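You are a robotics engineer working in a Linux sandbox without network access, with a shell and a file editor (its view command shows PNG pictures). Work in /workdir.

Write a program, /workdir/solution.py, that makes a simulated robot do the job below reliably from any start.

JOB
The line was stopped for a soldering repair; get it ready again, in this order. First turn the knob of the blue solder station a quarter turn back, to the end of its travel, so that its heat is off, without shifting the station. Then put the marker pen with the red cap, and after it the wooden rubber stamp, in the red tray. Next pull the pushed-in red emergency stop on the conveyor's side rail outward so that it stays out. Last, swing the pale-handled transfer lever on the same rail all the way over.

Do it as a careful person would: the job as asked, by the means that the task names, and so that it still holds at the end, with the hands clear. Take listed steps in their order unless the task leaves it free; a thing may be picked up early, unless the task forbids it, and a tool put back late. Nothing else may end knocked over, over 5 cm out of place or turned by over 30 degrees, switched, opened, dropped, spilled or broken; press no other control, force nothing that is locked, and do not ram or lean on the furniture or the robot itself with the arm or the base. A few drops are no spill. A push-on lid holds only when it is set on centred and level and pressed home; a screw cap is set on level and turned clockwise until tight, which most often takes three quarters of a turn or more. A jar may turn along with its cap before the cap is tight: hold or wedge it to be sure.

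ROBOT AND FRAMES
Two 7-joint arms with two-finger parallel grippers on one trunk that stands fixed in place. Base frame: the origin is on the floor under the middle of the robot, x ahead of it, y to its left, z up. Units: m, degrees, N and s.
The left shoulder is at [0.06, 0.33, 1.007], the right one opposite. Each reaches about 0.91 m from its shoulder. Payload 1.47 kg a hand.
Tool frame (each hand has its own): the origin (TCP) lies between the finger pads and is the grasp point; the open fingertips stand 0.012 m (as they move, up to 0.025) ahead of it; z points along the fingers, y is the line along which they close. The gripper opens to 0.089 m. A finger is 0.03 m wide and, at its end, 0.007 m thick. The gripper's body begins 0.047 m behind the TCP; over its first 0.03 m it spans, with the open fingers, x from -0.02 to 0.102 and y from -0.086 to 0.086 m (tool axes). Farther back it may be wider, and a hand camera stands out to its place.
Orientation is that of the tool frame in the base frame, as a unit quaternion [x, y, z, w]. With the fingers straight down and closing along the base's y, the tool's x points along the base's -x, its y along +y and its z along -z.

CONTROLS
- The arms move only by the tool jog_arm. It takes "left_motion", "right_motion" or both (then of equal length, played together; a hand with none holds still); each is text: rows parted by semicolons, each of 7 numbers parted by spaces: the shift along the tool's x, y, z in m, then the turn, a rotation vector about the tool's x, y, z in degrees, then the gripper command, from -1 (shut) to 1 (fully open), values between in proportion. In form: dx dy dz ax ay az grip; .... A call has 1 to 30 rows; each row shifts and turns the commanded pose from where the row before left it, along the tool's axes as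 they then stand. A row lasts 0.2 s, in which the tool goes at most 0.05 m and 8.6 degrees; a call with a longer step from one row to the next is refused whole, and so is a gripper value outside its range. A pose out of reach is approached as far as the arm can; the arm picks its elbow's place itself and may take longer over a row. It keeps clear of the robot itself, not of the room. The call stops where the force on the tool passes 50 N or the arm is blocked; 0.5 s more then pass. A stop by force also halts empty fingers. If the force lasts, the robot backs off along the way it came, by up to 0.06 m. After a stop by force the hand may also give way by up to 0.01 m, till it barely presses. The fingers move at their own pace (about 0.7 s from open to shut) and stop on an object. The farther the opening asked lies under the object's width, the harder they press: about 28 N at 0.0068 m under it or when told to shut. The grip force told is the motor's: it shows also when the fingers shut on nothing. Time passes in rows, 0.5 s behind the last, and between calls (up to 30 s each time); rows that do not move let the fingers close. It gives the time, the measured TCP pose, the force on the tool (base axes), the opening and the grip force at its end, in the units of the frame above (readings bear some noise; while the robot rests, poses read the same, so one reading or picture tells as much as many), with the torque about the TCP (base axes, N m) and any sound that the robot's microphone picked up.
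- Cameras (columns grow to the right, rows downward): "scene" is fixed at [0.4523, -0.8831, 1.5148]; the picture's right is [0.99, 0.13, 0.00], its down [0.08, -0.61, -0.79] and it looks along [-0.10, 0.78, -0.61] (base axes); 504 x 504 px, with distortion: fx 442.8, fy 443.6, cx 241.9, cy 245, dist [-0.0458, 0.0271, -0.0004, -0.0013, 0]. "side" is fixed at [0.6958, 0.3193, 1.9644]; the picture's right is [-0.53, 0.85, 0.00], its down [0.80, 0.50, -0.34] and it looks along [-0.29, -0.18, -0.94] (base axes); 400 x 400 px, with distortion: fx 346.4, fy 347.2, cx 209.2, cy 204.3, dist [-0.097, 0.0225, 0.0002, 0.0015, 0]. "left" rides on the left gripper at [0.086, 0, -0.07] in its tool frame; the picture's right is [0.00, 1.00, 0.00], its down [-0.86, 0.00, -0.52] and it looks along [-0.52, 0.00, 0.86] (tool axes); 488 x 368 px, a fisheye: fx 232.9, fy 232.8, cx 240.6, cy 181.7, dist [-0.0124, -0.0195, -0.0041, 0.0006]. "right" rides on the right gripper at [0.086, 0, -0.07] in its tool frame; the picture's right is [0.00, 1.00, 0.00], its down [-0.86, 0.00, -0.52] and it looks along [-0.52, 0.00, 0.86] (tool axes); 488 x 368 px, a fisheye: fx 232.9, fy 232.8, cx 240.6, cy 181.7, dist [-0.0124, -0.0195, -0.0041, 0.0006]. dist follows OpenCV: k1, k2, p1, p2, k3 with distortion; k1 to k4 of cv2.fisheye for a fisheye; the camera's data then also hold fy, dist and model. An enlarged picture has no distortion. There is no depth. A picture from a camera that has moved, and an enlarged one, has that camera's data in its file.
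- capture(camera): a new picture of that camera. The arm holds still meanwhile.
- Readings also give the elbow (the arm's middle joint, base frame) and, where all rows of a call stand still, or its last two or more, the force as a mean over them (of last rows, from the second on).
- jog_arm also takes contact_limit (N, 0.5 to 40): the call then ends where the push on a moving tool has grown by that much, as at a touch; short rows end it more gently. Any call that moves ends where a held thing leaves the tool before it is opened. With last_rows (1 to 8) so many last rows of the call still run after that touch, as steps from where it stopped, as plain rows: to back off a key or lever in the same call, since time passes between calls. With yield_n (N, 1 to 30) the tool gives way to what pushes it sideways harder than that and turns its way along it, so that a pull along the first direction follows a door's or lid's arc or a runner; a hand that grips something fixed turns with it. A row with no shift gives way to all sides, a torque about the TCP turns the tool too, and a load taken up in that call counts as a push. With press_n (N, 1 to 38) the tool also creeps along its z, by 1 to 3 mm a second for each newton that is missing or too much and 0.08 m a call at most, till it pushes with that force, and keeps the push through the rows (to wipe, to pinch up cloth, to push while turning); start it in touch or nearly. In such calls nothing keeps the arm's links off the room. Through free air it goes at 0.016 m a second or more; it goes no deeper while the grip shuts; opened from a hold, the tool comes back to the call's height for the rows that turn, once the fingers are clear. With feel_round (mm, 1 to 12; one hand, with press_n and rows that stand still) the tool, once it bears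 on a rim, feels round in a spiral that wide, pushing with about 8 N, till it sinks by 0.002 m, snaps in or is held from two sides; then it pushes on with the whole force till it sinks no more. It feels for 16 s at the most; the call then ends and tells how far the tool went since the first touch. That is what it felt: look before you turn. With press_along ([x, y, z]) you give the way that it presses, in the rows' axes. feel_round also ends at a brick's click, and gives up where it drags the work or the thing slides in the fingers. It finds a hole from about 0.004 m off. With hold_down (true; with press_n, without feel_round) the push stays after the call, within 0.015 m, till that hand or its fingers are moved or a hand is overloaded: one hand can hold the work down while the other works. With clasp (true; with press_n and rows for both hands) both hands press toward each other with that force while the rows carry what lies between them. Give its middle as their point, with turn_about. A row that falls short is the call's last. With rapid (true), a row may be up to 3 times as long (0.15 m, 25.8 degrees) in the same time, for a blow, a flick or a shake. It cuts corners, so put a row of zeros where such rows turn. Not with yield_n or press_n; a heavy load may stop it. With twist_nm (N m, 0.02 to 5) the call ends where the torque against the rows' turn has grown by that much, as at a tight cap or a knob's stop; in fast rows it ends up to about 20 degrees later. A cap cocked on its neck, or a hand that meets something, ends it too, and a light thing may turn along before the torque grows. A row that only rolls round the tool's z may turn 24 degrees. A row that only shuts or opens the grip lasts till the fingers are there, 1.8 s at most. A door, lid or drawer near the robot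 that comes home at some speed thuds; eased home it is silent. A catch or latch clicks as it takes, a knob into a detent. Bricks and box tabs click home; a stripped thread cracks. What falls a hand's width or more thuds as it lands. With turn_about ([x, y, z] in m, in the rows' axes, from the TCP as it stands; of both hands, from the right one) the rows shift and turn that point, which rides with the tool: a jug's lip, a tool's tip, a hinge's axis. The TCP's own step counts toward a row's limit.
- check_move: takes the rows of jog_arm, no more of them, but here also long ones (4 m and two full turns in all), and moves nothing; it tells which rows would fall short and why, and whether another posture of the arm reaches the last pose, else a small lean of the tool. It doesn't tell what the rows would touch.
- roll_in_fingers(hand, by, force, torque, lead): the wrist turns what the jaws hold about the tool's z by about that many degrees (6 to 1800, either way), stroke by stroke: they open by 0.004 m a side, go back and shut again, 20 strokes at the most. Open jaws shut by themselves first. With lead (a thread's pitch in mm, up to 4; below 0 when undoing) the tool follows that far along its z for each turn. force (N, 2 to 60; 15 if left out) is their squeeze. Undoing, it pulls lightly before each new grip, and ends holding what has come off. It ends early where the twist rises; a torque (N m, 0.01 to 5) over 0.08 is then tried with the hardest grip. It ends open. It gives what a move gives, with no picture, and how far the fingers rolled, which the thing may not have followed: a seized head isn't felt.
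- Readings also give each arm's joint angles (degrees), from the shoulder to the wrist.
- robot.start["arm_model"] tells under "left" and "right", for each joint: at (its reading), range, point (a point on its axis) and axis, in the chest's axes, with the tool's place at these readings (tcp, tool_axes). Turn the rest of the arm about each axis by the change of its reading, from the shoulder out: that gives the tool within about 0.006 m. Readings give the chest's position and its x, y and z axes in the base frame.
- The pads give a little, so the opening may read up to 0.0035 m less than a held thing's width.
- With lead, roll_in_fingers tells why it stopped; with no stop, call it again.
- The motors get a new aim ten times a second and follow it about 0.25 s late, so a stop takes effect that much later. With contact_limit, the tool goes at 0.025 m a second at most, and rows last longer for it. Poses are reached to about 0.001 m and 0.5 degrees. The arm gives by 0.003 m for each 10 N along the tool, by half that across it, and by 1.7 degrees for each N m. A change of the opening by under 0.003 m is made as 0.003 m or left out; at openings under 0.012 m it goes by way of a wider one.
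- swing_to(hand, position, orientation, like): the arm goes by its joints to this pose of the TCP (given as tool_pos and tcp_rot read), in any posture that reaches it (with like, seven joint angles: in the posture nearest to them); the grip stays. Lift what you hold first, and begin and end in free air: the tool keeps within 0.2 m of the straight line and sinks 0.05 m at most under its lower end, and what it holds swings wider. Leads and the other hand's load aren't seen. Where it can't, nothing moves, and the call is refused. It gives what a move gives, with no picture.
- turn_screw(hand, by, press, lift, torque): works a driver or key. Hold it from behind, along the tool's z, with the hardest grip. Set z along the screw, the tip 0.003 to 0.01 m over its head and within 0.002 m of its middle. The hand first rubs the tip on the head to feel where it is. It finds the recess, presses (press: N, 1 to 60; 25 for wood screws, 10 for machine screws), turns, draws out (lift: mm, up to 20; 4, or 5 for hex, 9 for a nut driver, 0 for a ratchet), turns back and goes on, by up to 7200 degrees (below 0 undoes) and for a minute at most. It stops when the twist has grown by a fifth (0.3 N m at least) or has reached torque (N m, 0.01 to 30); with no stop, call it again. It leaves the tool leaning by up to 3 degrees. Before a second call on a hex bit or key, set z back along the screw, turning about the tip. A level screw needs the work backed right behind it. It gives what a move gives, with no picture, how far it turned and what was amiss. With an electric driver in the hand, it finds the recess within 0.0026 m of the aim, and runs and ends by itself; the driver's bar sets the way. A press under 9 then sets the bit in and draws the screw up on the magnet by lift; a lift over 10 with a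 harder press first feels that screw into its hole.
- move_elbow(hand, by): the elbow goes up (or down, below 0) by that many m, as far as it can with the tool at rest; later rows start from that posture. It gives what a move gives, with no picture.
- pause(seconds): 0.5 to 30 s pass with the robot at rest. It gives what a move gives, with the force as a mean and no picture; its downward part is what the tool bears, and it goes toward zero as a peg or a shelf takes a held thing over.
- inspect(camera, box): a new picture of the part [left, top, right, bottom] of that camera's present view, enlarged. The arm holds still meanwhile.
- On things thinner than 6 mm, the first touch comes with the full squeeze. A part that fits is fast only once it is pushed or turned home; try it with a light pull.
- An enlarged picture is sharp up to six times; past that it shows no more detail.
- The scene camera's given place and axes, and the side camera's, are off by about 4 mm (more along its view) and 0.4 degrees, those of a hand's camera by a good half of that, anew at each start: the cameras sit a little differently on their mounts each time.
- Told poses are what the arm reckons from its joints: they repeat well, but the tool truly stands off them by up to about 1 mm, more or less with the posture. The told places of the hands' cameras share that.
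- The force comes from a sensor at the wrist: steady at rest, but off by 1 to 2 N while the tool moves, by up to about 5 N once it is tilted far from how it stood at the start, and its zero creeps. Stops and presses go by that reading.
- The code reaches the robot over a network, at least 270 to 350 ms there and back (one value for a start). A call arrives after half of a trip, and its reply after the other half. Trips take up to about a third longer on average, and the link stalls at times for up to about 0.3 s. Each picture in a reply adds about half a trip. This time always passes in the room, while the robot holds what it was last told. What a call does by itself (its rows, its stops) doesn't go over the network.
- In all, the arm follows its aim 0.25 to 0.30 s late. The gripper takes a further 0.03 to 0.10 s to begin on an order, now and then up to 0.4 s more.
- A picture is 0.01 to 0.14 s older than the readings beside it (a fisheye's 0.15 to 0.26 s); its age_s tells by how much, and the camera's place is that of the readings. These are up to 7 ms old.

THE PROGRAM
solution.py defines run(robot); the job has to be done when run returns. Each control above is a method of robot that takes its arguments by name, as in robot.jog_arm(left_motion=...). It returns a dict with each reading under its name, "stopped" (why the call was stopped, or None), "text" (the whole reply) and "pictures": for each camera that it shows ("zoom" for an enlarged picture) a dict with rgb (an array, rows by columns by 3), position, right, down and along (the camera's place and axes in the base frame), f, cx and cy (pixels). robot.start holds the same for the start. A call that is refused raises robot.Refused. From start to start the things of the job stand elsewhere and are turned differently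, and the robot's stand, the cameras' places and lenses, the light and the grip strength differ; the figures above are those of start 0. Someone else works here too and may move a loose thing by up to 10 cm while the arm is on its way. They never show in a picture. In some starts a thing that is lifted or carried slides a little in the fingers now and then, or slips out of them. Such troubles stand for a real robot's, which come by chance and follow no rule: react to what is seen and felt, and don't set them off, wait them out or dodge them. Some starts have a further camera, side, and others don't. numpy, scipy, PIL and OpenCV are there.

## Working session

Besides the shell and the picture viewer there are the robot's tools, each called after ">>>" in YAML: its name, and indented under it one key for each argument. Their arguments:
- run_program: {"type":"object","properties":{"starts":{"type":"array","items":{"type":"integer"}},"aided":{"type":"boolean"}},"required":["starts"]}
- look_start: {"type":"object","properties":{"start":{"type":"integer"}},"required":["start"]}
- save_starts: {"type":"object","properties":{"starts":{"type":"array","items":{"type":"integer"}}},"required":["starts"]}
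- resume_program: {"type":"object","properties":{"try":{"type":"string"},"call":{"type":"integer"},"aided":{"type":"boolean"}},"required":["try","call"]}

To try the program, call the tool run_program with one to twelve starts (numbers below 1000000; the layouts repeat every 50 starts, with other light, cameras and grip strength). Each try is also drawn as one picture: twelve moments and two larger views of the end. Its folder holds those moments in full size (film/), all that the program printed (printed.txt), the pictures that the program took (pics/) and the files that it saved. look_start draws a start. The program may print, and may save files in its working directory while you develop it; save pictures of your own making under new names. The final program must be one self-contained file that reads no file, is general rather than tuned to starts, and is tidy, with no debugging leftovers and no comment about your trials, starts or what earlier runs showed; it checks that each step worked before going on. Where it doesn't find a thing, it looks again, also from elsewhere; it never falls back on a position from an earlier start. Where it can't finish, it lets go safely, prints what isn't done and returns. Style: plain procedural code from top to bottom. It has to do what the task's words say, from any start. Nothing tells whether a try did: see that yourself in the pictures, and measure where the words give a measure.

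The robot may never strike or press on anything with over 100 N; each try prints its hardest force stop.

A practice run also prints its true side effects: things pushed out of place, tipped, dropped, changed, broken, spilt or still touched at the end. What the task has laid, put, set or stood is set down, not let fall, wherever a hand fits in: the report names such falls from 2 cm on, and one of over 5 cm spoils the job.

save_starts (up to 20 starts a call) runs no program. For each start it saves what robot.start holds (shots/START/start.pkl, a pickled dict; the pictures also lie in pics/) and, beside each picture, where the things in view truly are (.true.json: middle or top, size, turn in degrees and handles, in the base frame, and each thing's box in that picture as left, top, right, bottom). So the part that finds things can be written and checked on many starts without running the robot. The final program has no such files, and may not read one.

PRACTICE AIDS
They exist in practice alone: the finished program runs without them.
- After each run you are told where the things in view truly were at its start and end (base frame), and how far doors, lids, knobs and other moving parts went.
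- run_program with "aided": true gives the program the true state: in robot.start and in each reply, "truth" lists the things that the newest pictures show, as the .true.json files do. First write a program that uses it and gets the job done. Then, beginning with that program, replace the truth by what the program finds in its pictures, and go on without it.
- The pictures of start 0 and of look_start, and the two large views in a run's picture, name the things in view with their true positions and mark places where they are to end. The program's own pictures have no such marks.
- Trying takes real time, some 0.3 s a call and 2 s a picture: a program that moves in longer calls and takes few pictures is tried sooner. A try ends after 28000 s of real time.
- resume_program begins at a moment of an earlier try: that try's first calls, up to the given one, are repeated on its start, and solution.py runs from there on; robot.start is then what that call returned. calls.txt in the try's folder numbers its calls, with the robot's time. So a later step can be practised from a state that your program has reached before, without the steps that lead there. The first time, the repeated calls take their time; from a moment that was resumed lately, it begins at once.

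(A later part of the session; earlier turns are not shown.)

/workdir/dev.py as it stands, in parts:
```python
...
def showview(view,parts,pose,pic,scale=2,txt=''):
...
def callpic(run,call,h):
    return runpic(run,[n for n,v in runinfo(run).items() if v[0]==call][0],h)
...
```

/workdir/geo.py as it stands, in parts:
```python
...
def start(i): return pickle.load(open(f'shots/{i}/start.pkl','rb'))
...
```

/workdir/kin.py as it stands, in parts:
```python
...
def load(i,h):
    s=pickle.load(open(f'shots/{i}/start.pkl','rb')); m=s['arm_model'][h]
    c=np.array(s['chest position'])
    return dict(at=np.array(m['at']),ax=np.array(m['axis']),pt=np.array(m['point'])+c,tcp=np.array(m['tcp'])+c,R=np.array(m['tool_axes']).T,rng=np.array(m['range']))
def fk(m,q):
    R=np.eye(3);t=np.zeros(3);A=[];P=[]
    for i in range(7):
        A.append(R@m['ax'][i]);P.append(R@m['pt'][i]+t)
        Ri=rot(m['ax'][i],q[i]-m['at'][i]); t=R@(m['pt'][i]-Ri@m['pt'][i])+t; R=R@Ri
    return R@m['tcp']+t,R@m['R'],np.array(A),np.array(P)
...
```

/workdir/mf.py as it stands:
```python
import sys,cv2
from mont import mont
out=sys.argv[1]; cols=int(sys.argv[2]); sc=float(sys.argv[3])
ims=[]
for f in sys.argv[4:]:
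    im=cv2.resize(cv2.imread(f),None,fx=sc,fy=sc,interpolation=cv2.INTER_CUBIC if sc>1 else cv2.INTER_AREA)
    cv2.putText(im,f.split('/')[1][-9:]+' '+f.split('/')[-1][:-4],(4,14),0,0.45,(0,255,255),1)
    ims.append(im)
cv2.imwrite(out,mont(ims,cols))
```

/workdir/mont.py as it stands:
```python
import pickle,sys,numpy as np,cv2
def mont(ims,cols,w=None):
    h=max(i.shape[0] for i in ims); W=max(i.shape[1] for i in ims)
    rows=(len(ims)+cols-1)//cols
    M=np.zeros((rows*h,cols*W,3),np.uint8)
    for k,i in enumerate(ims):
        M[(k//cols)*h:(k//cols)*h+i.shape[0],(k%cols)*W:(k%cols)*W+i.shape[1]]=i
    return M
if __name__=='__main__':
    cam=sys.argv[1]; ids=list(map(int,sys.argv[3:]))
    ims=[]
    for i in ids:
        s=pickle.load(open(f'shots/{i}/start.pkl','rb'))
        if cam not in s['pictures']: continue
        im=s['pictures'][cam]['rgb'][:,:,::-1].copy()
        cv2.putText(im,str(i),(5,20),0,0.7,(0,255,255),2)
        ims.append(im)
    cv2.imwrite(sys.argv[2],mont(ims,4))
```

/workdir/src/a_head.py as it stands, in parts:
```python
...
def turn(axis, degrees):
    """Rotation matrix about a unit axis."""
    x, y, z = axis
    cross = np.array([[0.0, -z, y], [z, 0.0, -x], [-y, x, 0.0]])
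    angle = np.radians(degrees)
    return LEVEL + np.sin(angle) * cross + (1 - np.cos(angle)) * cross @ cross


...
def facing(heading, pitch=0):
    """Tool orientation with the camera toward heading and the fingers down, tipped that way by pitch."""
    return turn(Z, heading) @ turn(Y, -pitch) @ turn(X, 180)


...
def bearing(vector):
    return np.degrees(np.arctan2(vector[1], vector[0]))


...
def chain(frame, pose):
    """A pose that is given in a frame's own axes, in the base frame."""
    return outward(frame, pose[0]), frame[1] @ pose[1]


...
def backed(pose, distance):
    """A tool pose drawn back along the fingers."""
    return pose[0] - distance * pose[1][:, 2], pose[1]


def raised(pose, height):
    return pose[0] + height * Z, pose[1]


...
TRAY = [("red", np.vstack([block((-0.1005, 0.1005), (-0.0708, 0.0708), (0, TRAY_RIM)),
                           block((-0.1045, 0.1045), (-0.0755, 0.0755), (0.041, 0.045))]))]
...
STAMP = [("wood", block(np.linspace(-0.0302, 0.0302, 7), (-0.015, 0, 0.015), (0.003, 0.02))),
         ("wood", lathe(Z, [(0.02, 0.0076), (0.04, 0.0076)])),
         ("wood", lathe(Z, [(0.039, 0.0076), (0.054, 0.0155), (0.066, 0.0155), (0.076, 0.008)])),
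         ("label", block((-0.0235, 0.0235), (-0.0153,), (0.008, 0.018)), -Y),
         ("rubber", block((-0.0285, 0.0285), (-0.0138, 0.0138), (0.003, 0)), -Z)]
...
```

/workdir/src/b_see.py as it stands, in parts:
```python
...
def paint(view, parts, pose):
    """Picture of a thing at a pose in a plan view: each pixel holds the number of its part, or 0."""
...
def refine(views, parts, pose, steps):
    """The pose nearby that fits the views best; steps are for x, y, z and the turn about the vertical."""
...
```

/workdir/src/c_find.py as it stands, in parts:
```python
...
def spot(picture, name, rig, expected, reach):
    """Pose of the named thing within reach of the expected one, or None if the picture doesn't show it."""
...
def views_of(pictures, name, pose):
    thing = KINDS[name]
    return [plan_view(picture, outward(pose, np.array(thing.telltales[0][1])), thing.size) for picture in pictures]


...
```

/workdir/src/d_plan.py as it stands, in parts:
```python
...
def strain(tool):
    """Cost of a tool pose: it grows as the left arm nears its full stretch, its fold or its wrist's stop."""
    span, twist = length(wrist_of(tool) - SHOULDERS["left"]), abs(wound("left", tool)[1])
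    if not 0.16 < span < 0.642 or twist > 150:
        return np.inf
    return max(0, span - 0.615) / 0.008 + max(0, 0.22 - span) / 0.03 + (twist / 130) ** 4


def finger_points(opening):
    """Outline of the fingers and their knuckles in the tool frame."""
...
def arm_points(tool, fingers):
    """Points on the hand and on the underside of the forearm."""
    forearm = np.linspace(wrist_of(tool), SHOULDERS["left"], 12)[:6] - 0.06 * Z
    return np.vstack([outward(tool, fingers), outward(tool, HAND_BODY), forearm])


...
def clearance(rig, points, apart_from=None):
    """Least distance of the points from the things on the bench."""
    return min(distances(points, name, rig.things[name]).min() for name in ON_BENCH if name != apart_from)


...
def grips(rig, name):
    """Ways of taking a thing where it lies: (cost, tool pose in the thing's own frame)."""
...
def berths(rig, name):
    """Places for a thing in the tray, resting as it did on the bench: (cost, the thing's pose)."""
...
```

```bash
cd /workdir; sed -n '1,/Done: put the marker/p' runs/009_start5/printed.txt | cut -c1-330 | grep -v -E "^ +(spot|confirm) (tray|marker|stamp)" | head -42; echo; grep -B8 -A8 "50 N\|passed" runs/009_start11/printed.txt | cut -c1-330| grep -v -E "^ +(spot|confirm) (tray|marker|stamp)"
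```

```text
 TRUTH knob=[[0.38, 0.528, 0.793], 90.0] pen=[[0.46, 0.165, 0.774], -6.0, 0] tray=[[0.668, 0.093, 0.79], 155.0, 0] stamp=[[0.5, 0.053, 0.803], 60.0, 0] stop=[[0.25, -0.43, 0.774], 0.012] lever=[[0.238, -0.21, 0.822], 0.0] station=[[0.462, 0.48, 0.833], -90.0, 0]
  1 t  4.8 r swing r1 swing p[0.3304, -0.5191, 1.0249] F[-0.1, -0.1, 0.0] w0.0887 J[-36, -29, 1, 135, 0, 74, 54]
  2 capture look<find<switch_heat_off
       spot solder station [0.389  0.5311 0.765 ] yaw 0.0 err [-0.   3.1] like 0.87
  3 t 12.2 l swing r1 swing<study_knob<switch_heat_off p[0.3196, 0.5315, 0.9709] F[0.2, 0.0, -0.1] w0.0887 J[84, 52, -139, 149, 47, 74, 100] TRUTH knob=[[0.35, 0.642, 0.793], 90.0] tray=[[0.668, 0.093, 0.769], 155.0] station=[[0.364, 0.548, 0.833], -141.0, 0] fan=[[0.52, 0.87, 0.843], 110.0, 0] impeller=[[0.52, 0.87, 0.811], -0.
  4 capture look<find<study_knob
       spot solder station [0.3555 0.6346 0.765 ] yaw -51.0 err [-0.5 -0.4] like 0.81
  5 t 15.0 l swing r1 swing<study_knob<switch_heat_off p[0.312, 0.6888, 0.972] F[0.3, -0.3, 0.0] w0.0887 J[28, 19, -98, 116, 33, 78, 47]
  6 capture look<find<study_knob
       spot solder station [0.3552 0.6351 0.765 ] yaw -51.0 err [-0.8  0.1] like 0.84
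  7 t 17.6 l jog_a r5 reach<knob_view<study_knob p[0.3496, 0.6791, 0.8504] F[0.1, -0.2, 0.6] w0.0887 J[-6, 41, -61, 101, 38, 89, 52]
  8 inspect look<knob_view<study_knob
  9 t 20.6 l jog_a r9 reach<knob_view<study_knob p[0.3125, 0.6501, 0.851] F[0.3, 0.0, -0.1] w0.0887 J[54, 17, -112, 148, 65, 41, 16]
 10 inspect look<knob_view<study_knob
       fit_knob [0.3557 0.635  0.7939] yaw -51.0 err [-0.3 -0. ]
       pointer_angle 90.45614320982902
       pointer_angle 90.099720104549
 11 t 22.7 l jog_a r1 reach<turn_knob<switch_heat_off p[0.3169, 0.6494, 0.8423] F[0.1, -0.1, -0.2] w0.0368 J[53, 14, -110, 149, 67, 38, 14]
 12 t 25.8 l jog_a r11 turn_knob<switch_heat_off p[0.3354, 0.6512, 0.8073] F[0.3, -0.1, 0.1] w0.0368 J[53, -10, -106, 149, 50, 14, 24]
 13 t 27.2 l jog_a r2 set_fingers<turn_knob<switch_heat_off p[0.3353, 0.6511, 0.8072] F[-0.1, -0.1, 0.1] w0.0252 J[53, -10, -106, 149, 50, 14, 24] TRUTH knob=[[0.35, 0.642, 0.793], 90.2]
 14 t 30.5 l jog_a r12 turn_knob<switch_heat_off p[0.3433, 0.6582, 0.8071] F[-2.4, -0.4, 1.2] w0.0252 J[91, -32, -140, 109, -10, 71, 88] TRUTH knob=[[0.349, 0.641, 0.793], 43.7]
 15 t 31.9 l jog_a r2 set_fingers<turn_knob<switch_heat_off p[0.3446, 0.6581, 0.8071] F[0.2, -0.7, 0.4] w0.0357 J[91, -32, -140, 109, -10, 71, 88] TRUTH knob=[[0.349, 0.641, 0.793], 43.6]
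 16 t 35.1 l jog_a r12 turn_knob<switch_heat_off p[0.3351, 0.6512, 0.8072] F[-0.1, -0.1, -0.1] w0.0357 J[53, -10, -106, 150, 49, 14, 25]
 17 t 36.8 l jog_a r2 set_fingers<turn_knob<switch_heat_off p[0.335, 0.6504, 0.8069] F[-0.9, -0.9, 0.0] w0.0252 J[53, -10, -106, 150, 49, 14, 25] TRUTH knob=[[0.35, 0.641, 0.793], 43.3]
 18 t 40.1 l jog_a r12 turn_knob<switch_heat_off p[0.3435, 0.6581, 0.8066] F[-2.4, -1.2, 0.4] w0.0252 J[91, -32, -140, 109, -10, 71, 88] TRUTH knob=[[0.35, 0.641, 0.793], -0.0]
 19 t 41.5 l jog_a r2 set_fingers<turn_knob<switch_heat_off p[0.3449, 0.6578, 0.8075] F[0.3, -0.3, 0.2] w0.0357 J[91, -32, -140, 109, -10, 71, 89]
 20 t 42.8 l jog_a r2 reach<switch_heat_off p[0.3512, 0.6792, 0.8517] F[0.3, -0.5, 0.0] w0.0357 J[92, -31, -141, 102, -8, 79, 87]
 21 inspect look<switch_heat_off
       fit_knob [0.355  0.6332 0.7918] yaw -51.0 err [-0.  -0.8]
       pointer_angle -1.2221498260340429
Done: turn the heat off
 22 t 45.1 l jog_a r5 reach<withdraw<swing p[0.3686, 0.737, 0.966] F[0.1, -0.3, 0.3] w0.0887 J[98, -37, -141, 72, -10, 102, 88]
 23 t 49.7 l swing r1 swing<put_marker_in_tray p[0.5234, 0.2056, 1.0255] F[0.3, -0.2, 0.1] w0.0887 J[-29, -26, 42, 137, 31, 35, -22] TRUTH tray=[[0.668, 0.093, 0.79], 155.0, 0]
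 24 capture look<put_marker_in_tray
       confirm solder station None like -1.00
       spot solder station None
       plan tilt 0 twist 17 at [0.6682 0.081  0.7964] in tray [-0.0001 -0.0117  0.0314]
 25 t 53.5 l jog_a r10 travel<pick<put_in_tray p[0.4622, 0.167, 0.9222] F[-0.1, -0.1, 0.1] w0.0409 J[-40, -8, 61, 129, 8, 55, 8]
 26 capture look<find<pick
       confirm solder station None like 0.25
       spot solder station None
       plan tilt 0 twist 17 at [0.6682 0.081  0.7955] in tray [-0.0001 -0.0117  0.0305]

       plan tilt 0 twist 54 at [0.7147 0.3356 0.7955] in tray [-0.0008  0.0119  0.0305]
 25 t 59.5 l jog_a r6 travel<pick<put_in_tray p[0.4851, 0.2348, 0.8381] F[-0.2, -0.4, 0.3] w0.0410 J[-55, 13, 68, 134, -18, 42, 65]
 26 capture look<pick<put_in_tray
 27 t 63.6 l jog_a r13 pick<put_in_tray<put_marker_in_tray p[0.4844, 0.234, 0.7888] F[0.1, 1.2, 2.2] w0.0406 J[-44, 21, 56, 135, -30, 37, 73]
 28 t 65.2 l jog_a r2 set_fingers<pick<put_in_tray p[0.4838, 0.233, 0.7904] F[-0.1, 0.4, 1.8] w0.0168 J[-44, 21, 56, 135, -30, 37, 73] STOPPED stopped in row 1 (left hand): the force on the tool passed its limit at 50 N (the readings are from after the stop); the commanded pose is now the measured one TRUTH pen=[[0.487, 0.238, 0
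       settle NOT ARRIVED by [-0.1462 -1.3016  2.6835] [-0.1  0.1  0.3]
       plan tilt 0 twist 54 at [0.7149 0.3343 0.7982] in tray [-0.0014  0.0107  0.0332]
 29 t 69.8 l jog_a r18 travel<deliver<put_in_tray p[0.7158, 0.334, 0.864] F[0.1, 0.1, -0.1] w0.0164 J[-27, 51, 44, 71, -34, 71, 71] TRUTH pen=[[0.718, 0.339, 0.849], -126.0, 1]
 30 capture look<deliver<put_in_tray TRUTH pen=[[0.717, 0.339, 0.849], -126.0, 1]
       look IN HAND off by (tool axes) [ 3.8 -1.  -5.2] yaw -126 vs -126.0 tilt 1
 31 t 74.5 l jog_a r15 lower<deliver<put_in_tray p[0.7151, 0.3327, 0.8059] F[0.3, -0.1, -0.2] w0.0164 J[-26, 55, 41, 74, -36, 64, 72] TRUTH pen=[[0.717, 0.338, 0.791], -126.0, 1]
 32 t 77.6 l jog_a r11 lower<deliver<put_in_tray p[0.7151, 0.3328, 0.7931] F[0.6, 0.1, 2.5] w0.0164 J[-26, 56, 40, 74, -36, 63, 72] TRUTH pen=[[0.717, 0.338, 0.778], -126.0, 1] tray=[[0.722, 0.326, 0.79], 35.0, 0]
```

View /workdir/runs/009_start5/film.png

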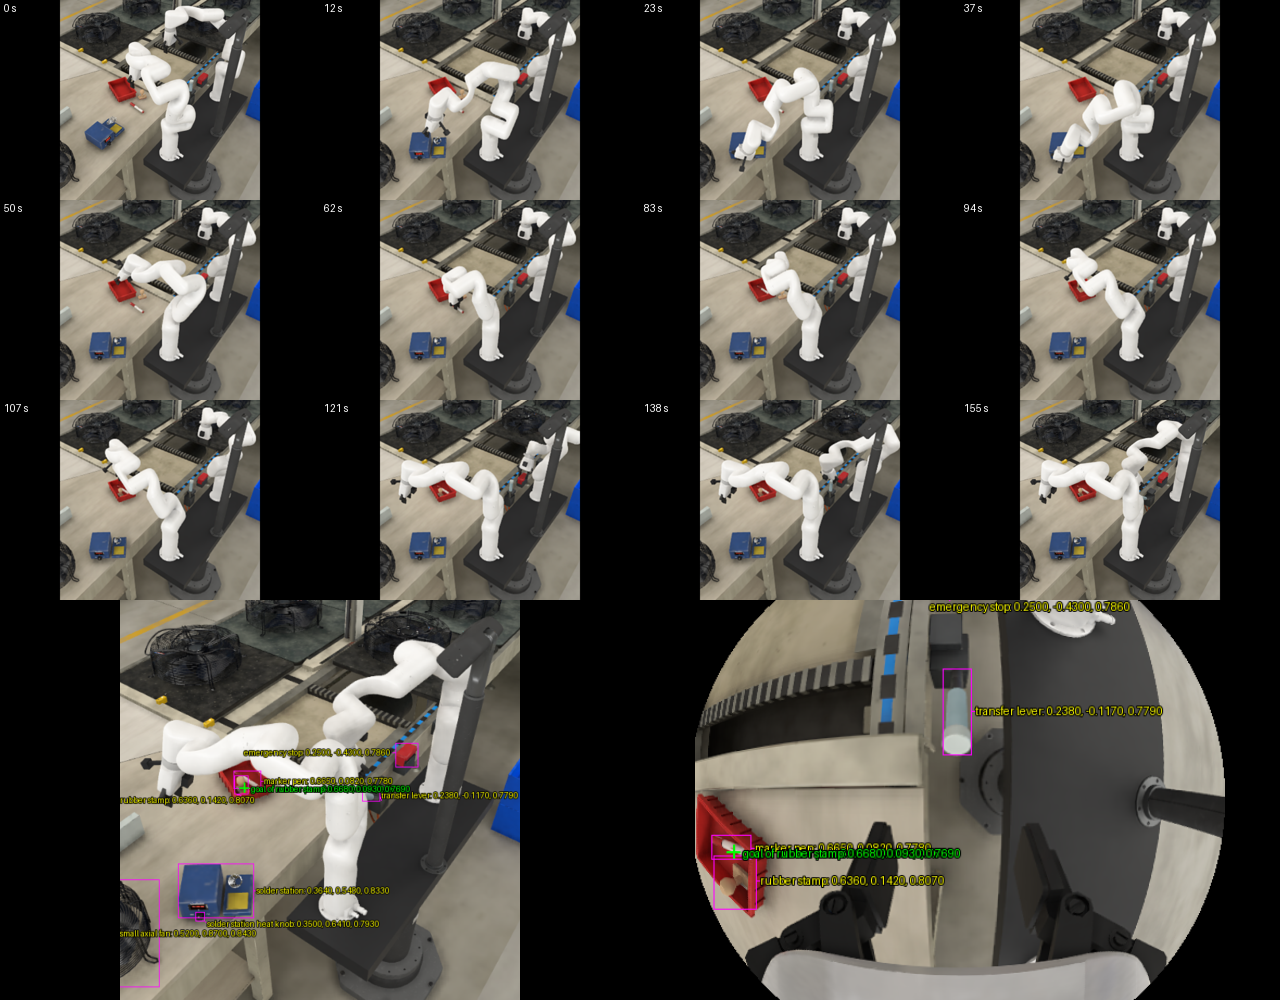

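```bash
cd /workdir && head -5 runs/009_start5/calls.txt | cut -c1-400; head -4 runs/008_start5/calls.txt | cut -c1-400; sed -n 5p runs/009_start5/printed.txt; ls runs/009_start5/film runs/009_start5/pics | head -40; ls *.py; grep -n "def " arm.py kin.py 2>/dev/null
```

```text
1 4.8 s swing_to
2 5.1 s capture
3 12.2 s swing_to
4 12.5 s capture
5 15.0 s swing_to
1 5.8 s swing_to
2 11.9 s swing_to
3 12.2 s capture
4 14.3 s jog_arm
       spot tray [0.6672 0.093  0.765 ] yaw -25.0 err [-0.8  0. ] like 0.99
runs/009_start5/film:
00_0s.png
01_12s.png
02_23s.png
03_37s.png
04_50s.png
05_62s.png
06_83s.png
07_94s.png
08_107s.png
09_121s.png
10_138s.png
11_155s.png

runs/009_start5/pics:
000_left.json
000_left.png
000_right.json
000_right.png
000_scene.json
000_scene.png
000_side.json
000_side.png
002_left.json
002_left.png
006_left.json
006_left.png
008_left.json
008_left.png
011_zoom.json
011_zoom.png
013_zoom.json
013_zoom.png
028_zoom.json
028_zoom.png
032_left.json
032_left.png
034_left.json
034_left.png
037_left.json
c1.py
c2.py
c3.py
c4.py
c5.py
c6.py
c7.py
debug_tail.py
dev.py
ed.py
explore2.py
geo.py
k2.py
k3.py
k4.py
kin.py
lib1.py
m1.py
m2.py
mf.py
mont.py
p1.py
s1.py
s2.py
s3.py
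s4.py
s5.py
s6.py
s7.py
solution.py
summ.py
t1.py
t2.py
t3.py
t4.py
t5.py
kin.py:3:def rot(a,deg):
kin.py:7:def load(i,h):
kin.py:11:def fk(m,q):
kin.py:17:def ik(m,p,R,q0,it=60,pull=0.1):
```

```bash
cd /workdir && cat kin.py; python - <<'E'
import geo,numpy as np
np.set_printoptions(precision=3,suppress=True,linewidth=200)
s=geo.start(5)
print(s['arm_model']['left'])
for i in range(20):
    s=geo.start(i); print(i,s['left_tool_pos'],s['left_joint angles'],s['right_tool_pos'],s['right_joint angles'])
E
for r in runs/00[789]*; do echo -n "$r "; grep -m1 "swing<study_knob" $r/printed.txt | sed 's/TRUTH.*//' | cut -c1-150; done
```

```text
import numpy as np,pickle
from scipy.spatial.transform import Rotation as Rot
def rot(a,deg):
    a=np.asarray(a,float); a=a/np.linalg.norm(a); t=np.radians(deg)
    K=np.array([[0,-a[2],a[1]],[a[2],0,-a[0]],[-a[1],a[0],0]])
    return np.eye(3)+np.sin(t)*K+(1-np.cos(t))*K@K
def load(i,h):
    s=pickle.load(open(f'shots/{i}/start.pkl','rb')); m=s['arm_model'][h]
    c=np.array(s['chest position'])
    return dict(at=np.array(m['at']),ax=np.array(m['axis']),pt=np.array(m['point'])+c,tcp=np.array(m['tcp'])+c,R=np.array(m['tool_axes']).T,rng=np.array(m['range']))
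def fk(m,q):
    R=np.eye(3);t=np.zeros(3);A=[];P=[]
    for i in range(7):
        A.append(R@m['ax'][i]);P.append(R@m['pt'][i]+t)
        Ri=rot(m['ax'][i],q[i]-m['at'][i]); t=R@(m['pt'][i]-Ri@m['pt'][i])+t; R=R@Ri
    return R@m['tcp']+t,R@m['R'],np.array(A),np.array(P)
def ik(m,p,R,q0,it=60,pull=0.1):
    q=np.array(q0,float); q0=q.copy()
    for k in range(it):
        pp,RR,A,P=fk(m,q)
        e=np.r_[p-pp,0.25*Rot.from_matrix(R@RR.T).as_rotvec()]
        if np.linalg.norm(e)<2e-4: break
        J=np.vstack([np.cross(A,pp-P).T,0.25*A.T])
        dq=np.degrees(J.T@np.linalg.solve(J@J.T+1e-4*np.eye(6),e))
        dq*=min(1,20/np.abs(dq).max())
        q=np.clip(q+dq,m['rng'][:,0]+1,m['rng'][:,1]-1)
    return q,np.linalg.norm(e)
DOWN=np.diag([-1.,1,-1])
if __name__=='__main__':
    np.set_printoptions(precision=3,suppress=True,linewidth=160)
    m=load(0,'left'); r=load(0,'right')
    print(fk(m,[56.0, -71.8, -89.2, 143.4, -87.4, 52.2, -157.9])[:2])
    for mm in (m,r):
        p,R,A,P=fk(mm,np.zeros(7)); print(p,R,A,P,sep='\n')
    for q4 in (-3,0,10,20,30,60,90,120,140,150,160,170,181):
        q=m['at'].copy();q[3]=q4;P=fk(m,q)[3];print(q4,np.linalg.norm(P[5]-P[1]).round(3),end='; ')
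    print()
    for i in range(0,20,3):
        s=pickle.load(open(f'shots/{i}/start.pkl','rb'));print(s['left_joint angles'],s['right_joint angles'])
{'at': [39.07, -17.45, -15.04, 122.23, -4.63, 74.69, -154.04], 'range': [[-175.0, 175.0], [-116.0, 118.0], [-175.0, 175.0], [-3.0, 181.0], [-175.0, 175.0], [-95.0, 178.0], [-175.0, 175.0]], 'point': [[0.06, 0.33, 0.0], [0.06, 0.33, 0.0], [-0.0082, 0.3854, 0.2795], [0.0379, 0.3655, 0.2947], [0.3561, 0.2178, 0.2789], [0.3561, 0.2178, 0.2789], [0.4245, 0.1846, 0.1819]], 'axis': [[0.0, 0.0, -1.0], [0.6303, 0.7764, 0.0], [0.2328, -0.189, -0.954], [0.4165, 0.9058, -0.0778], [-0.8676, 0.4216, 0.2638], [0.437, 0.8994, 0.0], [-0.0003, 0.0001, 1.0]], 'slides': [False, False, False, False, False, False, False], 'tcp': [0.4246, 0.1846, 0.0321], 'tool_axes': [[-1.0, -0.0008, -0.0003], [-0.0008, 1.0, -0.0001], [0.0003, -0.0001, -1.0]]}
0 [0.413, 0.2096, 1.0642] [84.3, -36.0, -48.3, 120.1, -26.2, 86.1, -136.0] [0.3754, -0.1136, 1.0936] [55.3, -19.5, -17.0, 114.8, -5.6, 83.8, -140.2]
1 [0.442, 0.1373, 1.0303] [34.9, -9.8, -7.5, 116.9, -1.4, 73.0, -152.0] [0.3711, -0.125, 1.0807] [57.6, -22.0, -19.5, 118.7, -7.3, 82.3, -139.6]
2 [0.4238, 0.1857, 1.067] [38.8, -17.8, -14.6, 117.9, -4.4, 79.2, -154.3] [0.4168, -0.2015, 1.0388] [80.8, -32.4, -48.1, 123.5, -24.0, 80.3, -138.1]
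3 [0.3454, 0.3077, 1.1258] [55.4, -44.6, -29.5, 121.1, -20.4, 98.8, -149.8] [0.4622, -0.021, 1.0673] [25.0, 5.7, 13.4, 93.8, -1.3, 80.6, -141.5]
4 [0.4519, 0.2816, 1.0798] [65.1, -25.7, -46.0, 114.4, -18.2, 84.4, -156.0] [0.4241, -0.1846, 1.0823] [82.5, -27.7, -47.2, 114.4, -20.1, 85.6, -139.7]
5 [0.4246, 0.1847, 1.0392] [39.1, -17.5, -15.0, 122.2, -4.6, 74.7, -154.0] [0.4486, -0.2133, 1.0825] [100.5, -40.4, -58.7, 110.4, -33.7, 92.9, -132.8]
6 [0.3751, 0.1122, 1.0857] [51.9, -19.0, -14.2, 116.0, -4.6, 82.6, -141.0] [0.3571, -0.1599, 1.1282] [65.4, -28.6, -25.3, 114.2, -11.8, 91.9, -137.7]
7 [0.3647, 0.1419, 1.1222] [60.5, -24.4, -21.7, 113.1, -8.8, 89.7, -139.4] [0.3443, -0.1855, 1.1317] [63.5, -33.2, -24.3, 116.5, -13.0, 94.2, -138.3]
8 [0.4346, 0.1598, 1.0438] [39.9, -13.5, -13.8, 118.0, -3.3, 75.2, -152.6] [0.4232, -0.1854, 1.0484] [82.7, -29.0, -48.7, 120.2, -21.8, 80.5, -138.6]
9 [0.4319, 0.164, 1.0599] [39.8, -14.4, -13.8, 116.3, -3.4, 77.8, -153.0] [0.4181, -0.1987, 1.0849] [80.8, -30.4, -45.8, 115.6, -21.3, 86.8, -139.5]
10 [0.4289, 0.1731, 1.0442] [62.7, -18.9, -34.1, 119.8, -10.8, 76.2, -147.3] [0.436, -0.1563, 1.0302] [84.7, -21.7, -51.4, 119.1, -17.4, 75.4, -140.2]
11 [0.3808, 0.2626, 1.0689] [80.1, -48.9, -43.8, 125.3, -31.7, 93.7, -134.4] [0.3839, -0.0761, 1.0682] [43.7, -13.2, -4.9, 114.2, -1.1, 79.0, -141.0]
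12 [0.4353, 0.1561, 1.0463] [59.5, -15.0, -30.6, 117.1, -7.8, 76.0, -148.3] [0.4045, -0.2251, 1.0428] [77.5, -37.2, -45.7, 125.8, -25.9, 82.9, -138.3]
13 [0.4727, 0.3807, 1.0679] [-54.4, -16.9, 40.8, 113.1, 11.1, 80.1, 163.3] [0.4555, -0.0823, 1.0432] [26.7, -2.5, 5.2, 107.2, 0.2, 75.3, -148.2]
14 [0.4088, 0.2177, 1.097] [76.5, -32.5, -42.5, 115.7, -21.3, 89.4, -140.9] [0.3863, -0.0636, 1.1344] [38.2, -9.6, 0.9, 99.7, 0.1, 90.0, -141.0]
15 [0.376, 0.1098, 1.1372] [50.8, -16.9, -12.8, 105.7, -3.7, 90.8, -141.4] [0.4174, -0.2006, 1.0631] [80.5, -31.5, -46.6, 119.6, -22.5, 83.7, -138.9]
16 [0.366, 0.1399, 1.1346] [63.0, -23.6, -23.2, 110.2, -9.1, 91.7, -138.7] [0.3783, -0.1015, 1.076] [47.5, -17.2, -10.0, 116.3, -3.0, 80.6, -141.6]
17 [0.4637, 0.2368, 1.0482] [70.8, -20.7, -49.2, 116.4, -15.9, 78.1, -153.0] [0.4223, -0.189, 1.0641] [82.0, -29.2, -47.6, 118.0, -21.3, 83.1, -139.0]
18 [0.3685, 0.2799, 1.1016] [64.6, -42.8, -35.1, 122.4, -23.1, 94.4, -144.6] [0.5048, -0.0875, 1.0703] [6.4, 6.0, 23.7, 93.4, -2.4, 81.1, -149.6]
19 [0.419, 0.1947, 1.0882] [38.0, -18.8, -14.3, 115.4, -4.6, 83.0, -155.0] [0.4239, -0.1845, 1.079] [82.4, -27.9, -47.3, 115.0, -20.1, 85.0, -139.4]
runs/007_start0   2 t 11.5 l swing r1 swing<study_knob<switch_heat_off p[0.4185, 0.5297, 0.9715] F[-0.2, 0.2, -0.2] w0.0888 J[76, 44, -122, 136, 53, 69, 109] 
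runs/007_start4   2 t 11.3 l swing r1 swing<study_knob<switch_heat_off p[0.3222, 0.5784, 0.9712] F[-0.1, -0.2, 0.1] w0.0888 J[72, 46, -132, 143, 49, 73, 95] 
runs/007_start6   2 t 11.4 l swing r1 swing<study_knob<switch_heat_off p[0.3204, 0.4786, 0.9716] F[-0.1, 0.2, -0.2] w0.0887 J[62, 88, -134, 150, 65, 109, 89] 
runs/008_start1   2 t 13.1 l swing r1 swing<study_knob<switch_heat_off p[0.4213, 0.5319, 0.9717] F[-0.2, 0.1, 0.2] w0.0888 J[76, 44, -121, 136, 53, 69, 109] 
runs/008_start2   2 t 12.2 l swing r1 swing<study_knob<switch_heat_off p[0.3702, 0.5262, 0.9719] F[0.1, -0.4, 0.1] w0.0888 J[82, 48, -131, 143, 50, 71, 106] 
runs/008_start3   2 t 12.2 l swing r1 swing<study_knob<switch_heat_off p[0.3706, 0.5761, 0.9717] F[0.0, -0.2, 0.0] w0.0888 J[70, 43, -125, 138, 51, 71, 100] 
runs/008_start5   2 t 11.9 l swing r1 swing<study_knob<switch_heat_off p[0.3195, 0.5312, 0.9711] F[0.2, -0.1, 0.1] w0.0887 J[84, 52, -139, 149, 47, 74, 101] 
runs/008_start7   2 t 11.7 l swing r1 swing<study_knob<switch_heat_off p[0.3237, 0.479, 0.9712] F[0.3, -0.1, -0.1] w0.0887 J[62, 88, -134, 150, 65, 109, 89] 
runs/008_start8   2 t 12.0 l swing r1 swing<study_knob<switch_heat_off p[0.3205, 0.4797, 0.9713] F[-0.1, -0.2, -0.1] w0.0887 J[61, 88, -134, 150, 65, 110, 89] 
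runs/009_start10   3 t 13.1 l swing r1 swing<study_knob<switch_heat_off p[0.3686, 0.5316, 0.9713] F[0.7, -0.7, 0.0] w0.0888 J[81, 48, -130, 143, 51, 71, 105] 
runs/009_start11   3 t 13.7 l swing r1 swing<study_knob<switch_heat_off p[0.3715, 0.5275, 0.9719] F[0.1, -0.2, -0.1] w0.0889 J[82, 48, -130, 143, 51, 71, 106] 
runs/009_start12   3 t 12.3 l swing r1 swing<study_knob<switch_heat_off p[0.3202, 0.4803, 0.9715] F[-0.1, -0.4, -0.5] w0.0887 J[88, 65, -139, 153, 51, 82, 103] 
runs/009_start13   3 t 11.5 l swing r1 swing<study_knob<switch_heat_off p[0.3181, 0.5281, 0.972] F[-0.4, 0.1, -0.1] w0.0888 J[85, 52, -140, 149, 47, 74, 101] 
runs/009_start14   3 t 12.8 l swing r1 swing<study_knob<switch_heat_off p[0.3704, 0.576, 0.9717] F[-0.3, -0.3, 0.0] w0.0889 J[70, 43, -125, 138, 51, 70, 100] 
runs/009_start15   3 t 13.7 l swing r1 swing<study_knob<switch_heat_off p[0.3695, 0.479, 0.9715] F[0.3, 0.0, 0.1] w0.0888 J[94, 53, -135, 148, 50, 72, 112] 
runs/009_start16   3 t 12.4 l swing r1 swing<study_knob<switch_heat_off p[0.3706, 0.5312, 0.9714] F[0.3, -0.3, -0.1] w0.0889 J[81, 48, -130, 143, 50, 71, 105] 
runs/009_start17   3 t 14.3 l swing r1 swing<study_knob<switch_heat_off p[0.373, 0.5313, 0.9719] F[0.0, -0.3, 0.0] w0.0888 J[81, 47, -130, 142, 50, 71, 105] 
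runs/009_start18   3 t 12.7 l swing r1 swing<study_knob<switch_heat_off p[0.3701, 0.5276, 0.9718] F[0.4, -0.1, -0.4] w0.0887 J[82, 48, -131, 143, 50, 71, 106] 
runs/009_start19   3 t 13.0 l swing r1 swing<study_knob<switch_heat_off p[0.3691, 0.4743, 0.9711] F[-0.2, 0.1, -0.1] w0.0887 J[95, 54, -135, 148, 50, 72, 113] 
runs/009_start5   3 t 12.2 l swing r1 swing<study_knob<switch_heat_off p[0.3196, 0.5315, 0.9709] F[0.2, 0.0, -0.1] w0.0887 J[84, 52, -139, 149, 47, 74, 100] 
runs/009_start9   3 t 12.7 l swing r1 swing<study_knob<switch_heat_off p[0.3702, 0.5271, 0.9713] F[0.4, -0.4, -0.2] w0.0889 J[82, 48, -131, 144, 50, 71, 106] 
```

```bash
cd /workdir && cat > k5.py <<'E'
from kin import *
np.set_printoptions(precision=3,suppress=True,linewidth=200)
m=load(5,'left'); q0=m['at']; q1=np.array([84,52,-139,149,47,74,100.])
for s in np.linspace(0,1,21):
    q=q0+s*(q1-q0); p,R,A,P=fk(m,q)
    print('%.2f'%s,p,'z',R[:,2],'cam',p+R@[0.116,0,-0.08],'fing',[round((p+R@[0,y,0.012])[2],3) for y in(-.052,.052)],'elbow',P[3],'wrist',P[5])
E
python k5.py; python mf.py v/a.png 2 1.5 runs/009_start5/film/00_0s.png runs/009_start5/film/01_12s.png runs/009_start5/pics/002_left.png runs/009_start5/pics/006_left.png
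```

```text
0.00 [0.425 0.184 1.039] z [ 0. -0. -1.] cam [0.309 0.184 1.119] fing [np.float64(1.027), np.float64(1.027)] elbow [0.038 0.365 1.302] wrist [0.356 0.218 1.286]
0.05 [0.424 0.201 1.004] z [-0.103 -0.018 -0.995] cam [0.322 0.168 1.095] fing [np.float64(0.991), np.float64(0.993)] elbow [0.055 0.36  1.303] wrist [0.379 0.233 1.256]
0.10 [0.421 0.218 0.971] z [-0.195 -0.038 -0.98 ] cam [0.343 0.155 1.07 ] fing [np.float64(0.955), np.float64(0.963)] elbow [0.071 0.353 1.304] wrist [0.398 0.249 1.226]
0.15 [0.415 0.235 0.941] z [-0.277 -0.06  -0.959] cam [0.37  0.149 1.043] fing [np.float64(0.92), np.float64(0.939)] elbow [0.086 0.345 1.303] wrist [0.412 0.266 1.197]
0.20 [0.407 0.254 0.914] z [-0.345 -0.084 -0.935] cam [0.4   0.152 1.011] fing [np.float64(0.887), np.float64(0.918)] elbow [0.1   0.336 1.302] wrist [0.421 0.284 1.17 ]
0.25 [0.398 0.273 0.891] z [-0.4  -0.11 -0.91] cam [0.431 0.167 0.977] fing [np.float64(0.859), np.float64(0.9)] elbow [0.112 0.326 1.3  ] wrist [0.427 0.303 1.146]
0.30 [0.387 0.293 0.871] z [-0.44  -0.137 -0.887] cam [0.458 0.194 0.942] fing [np.float64(0.837), np.float64(0.885)] elbow [0.123 0.316 1.298] wrist [0.429 0.322 1.125]
0.35 [0.377 0.314 0.856] z [-0.467 -0.165 -0.869] cam [0.48  0.233 0.908] fing [np.float64(0.821), np.float64(0.87)] elbow [0.133 0.305 1.295] wrist [0.427 0.342 1.107]
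0.40 [0.367 0.335 0.844] z [-0.479 -0.191 -0.857] cam [0.493 0.282 0.878] fing [np.float64(0.811), np.float64(0.856)] elbow [0.141 0.293 1.291] wrist [0.423 0.361 1.094]
0.45 [0.357 0.356 0.836] z [-0.479 -0.214 -0.852] cam [0.495 0.338 0.856] fing [np.float64(0.808), np.float64(0.843)] elbow [0.147 0.281 1.288] wrist [0.417 0.381 1.086]
0.50 [0.348 0.377 0.832] z [-0.465 -0.233 -0.854] cam [0.487 0.397 0.844] fing [np.float64(0.811), np.float64(0.831)] elbow [0.152 0.268 1.283] wrist [0.408 0.399 1.082]
0.55 [0.34  0.397 0.831] z [-0.439 -0.245 -0.865] cam [0.468 0.456 0.842] fing [np.float64(0.818), np.float64(0.823)] elbow [0.155 0.255 1.279] wrist [0.397 0.416 1.082]
0.60 [0.333 0.417 0.834] z [-0.4   -0.251 -0.881] cam [0.439 0.509 0.851] fing [np.float64(0.828), np.float64(0.819)] elbow [0.157 0.241 1.274] wrist [0.385 0.431 1.087]
0.65 [0.328 0.437 0.841] z [-0.351 -0.248 -0.903] cam [0.404 0.553 0.868] fing [np.float64(0.84), np.float64(0.82)] elbow [0.157 0.227 1.269] wrist [0.372 0.444 1.095]
0.70 [0.324 0.455 0.851] z [-0.291 -0.237 -0.927] cam [0.363 0.584 0.892] fing [np.float64(0.852), np.float64(0.827)] elbow [0.156 0.213 1.263] wrist [0.357 0.454 1.107]
0.75 [0.321 0.473 0.864] z [-0.22  -0.215 -0.951] cam [0.322 0.602 0.918] fing [np.float64(0.865), np.float64(0.84)] elbow [0.153 0.198 1.257] wrist [0.341 0.462 1.121]
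0.80 [0.32  0.488 0.88 ] z [-0.14  -0.185 -0.973] cam [0.281 0.607 0.945] fing [np.float64(0.879), np.float64(0.858)] elbow [0.149 0.184 1.251] wrist [0.324 0.466 1.137]
0.85 [0.319 0.502 0.899] z [-0.051 -0.146 -0.988] cam [0.246 0.6   0.969] fing [np.float64(0.894), np.float64(0.88)] elbow [0.143 0.17  1.244] wrist [0.305 0.468 1.155]
0.90 [0.319 0.514 0.921] z [ 0.045 -0.101 -0.994] cam [0.217 0.583 0.99 ] fing [np.float64(0.912), np.float64(0.906)] elbow [0.135 0.155 1.236] wrist [0.286 0.466 1.173]
0.95 [0.319 0.523 0.945] z [ 0.148 -0.052 -0.988] cam [0.197 0.559 1.006] fing [np.float64(0.934), np.float64(0.933)] elbow [0.126 0.142 1.228] wrist [0.264 0.462 1.19 ]
1.00 [0.319 0.531 0.972] z [ 0.256  0.    -0.967] cam [0.186 0.532 1.02 ] fing [np.float64(0.96), np.float64(0.96)] elbow [0.116 0.128 1.219] wrist [0.242 0.456 1.207]
```

View /workdir/v/a.png

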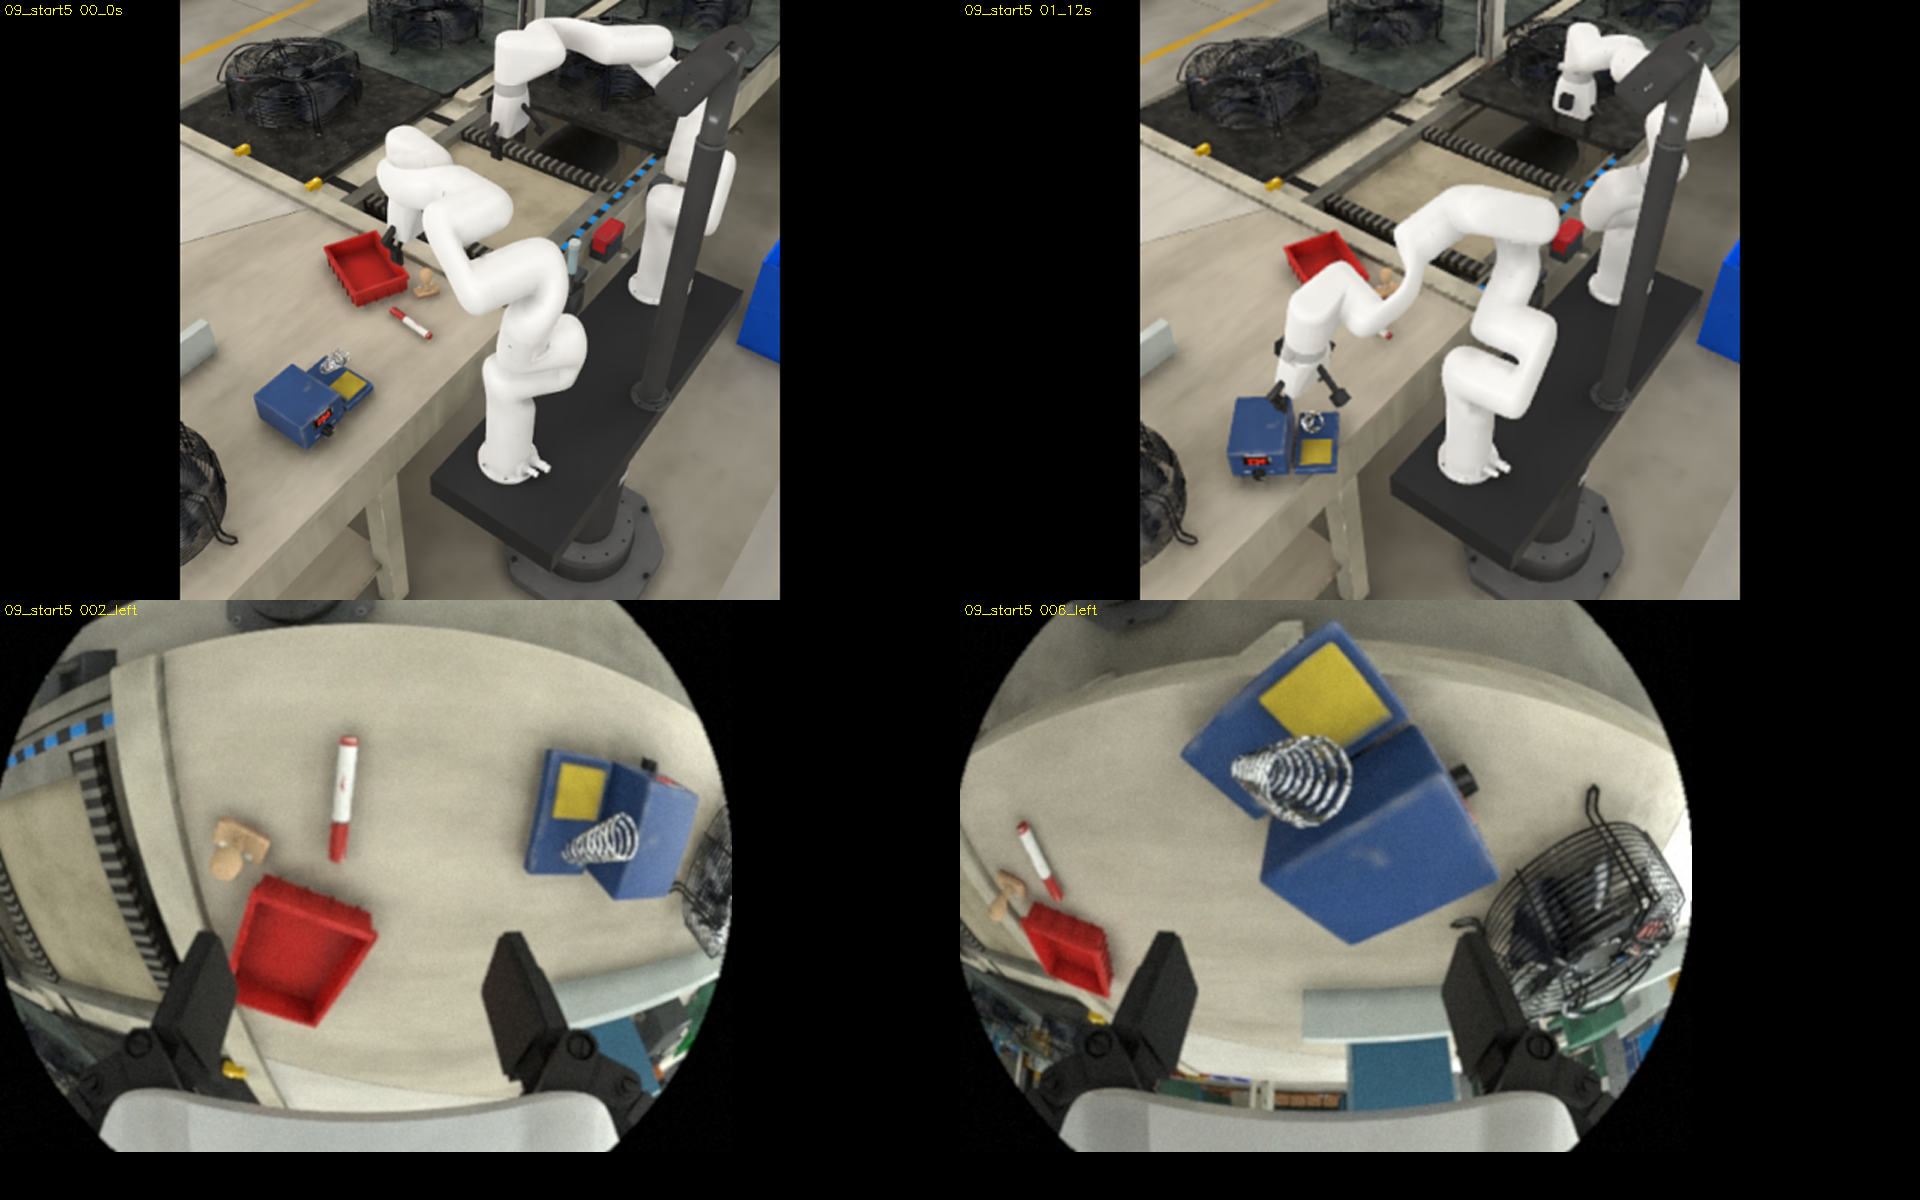

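```bash
cd /workdir && cat > t6.py <<'E'
from dev import *
ims=[]
for run,call,pose in (('009_start12',59,(np.array([0.827,0.2477,0.7653]),turn(Z,133))),('009_start12',61,(np.array([0.827,0.2477,0.7653]),turn(Z,133)))):
    p=callpic(run,call,'left')
    v=views_of([p],'tray',pose); f=refine(v,TRAY,pose,(0.003,0.003,0,2))
    lab=paint(v[0],TRAY,f); print(f[0],bearing(f[1][:,0]),v[0].known[lab>0].mean())
    ims.append(np.hstack([cv2.resize(p['rgb'][:,:,::-1],None,fx=400/368,fy=400/368),showview(v[0],TRAY,f,p)]))
p=callpic('009_start19',45,'left')
rig=SimpleNamespace(bench=0.7648,things={'tray':(np.array([0.7991,0.2141,0.765]),turn(Z,32)),'marker':(np.array([0.802,0.205,0.7778]),turn(Z,-169)),'solder station':(np.array([0.439,0.478,0.765]),LEVEL)},aim={'left':(np.array([0.477,0.0177,0.9143]),facing(-60,28))},load=None)
s=spot(p,'stamp',rig,(np.array([0.48,0.01,0.8]),turn(Z,-34)),0.22); rig.things['stamp']=s
v=views_of([p],'stamp',s)
ims.append(np.hstack([cv2.resize(p['rgb'][:,:,::-1],None,fx=400/368,fy=400/368),showview(v[0],STAMP,s,p)]))
cv2.imwrite('v/a.png',np.vstack(ims))
g=grips(rig,'stamp'); b=berths(rig,'stamp'); print(len(g),len(b))
fingers=finger_points(0.044)
for c,grip in g:
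    t=chain(s,grip); n=0; best=-1
    for pc,berth in b:
        tool=chain(berth,grip)
        if strain(raised(tool,0.09))<np.inf:
            n+=1; best=max(best,clearance(rig,np.vstack([arm_points(backed(tool,d),fingers) for d in (0,0.025,0.05)]),'stamp'))
    print('%.1f'%c,'head %.0f'%bearing(t[1][:,0]),'tilt %.0f'%np.degrees(np.arcsin(t[1][2,0])),n,'%.4f'%best)
E
python t6.py
```

```text
[0.8279 0.2473 0.7653] 132.25 0.48012096
[0.8279 0.247  0.7653] 132.5 0.6735698
5 7
0.0 head -56 tilt 0 0 -1.0000
0.4 head -56 tilt 10 0 -1.0000
0.7 head -56 tilt 20 0 -1.0000
0.9 head -56 tilt 28 1 0.0000
1.2 head -56 tilt 36 1 0.0000
```

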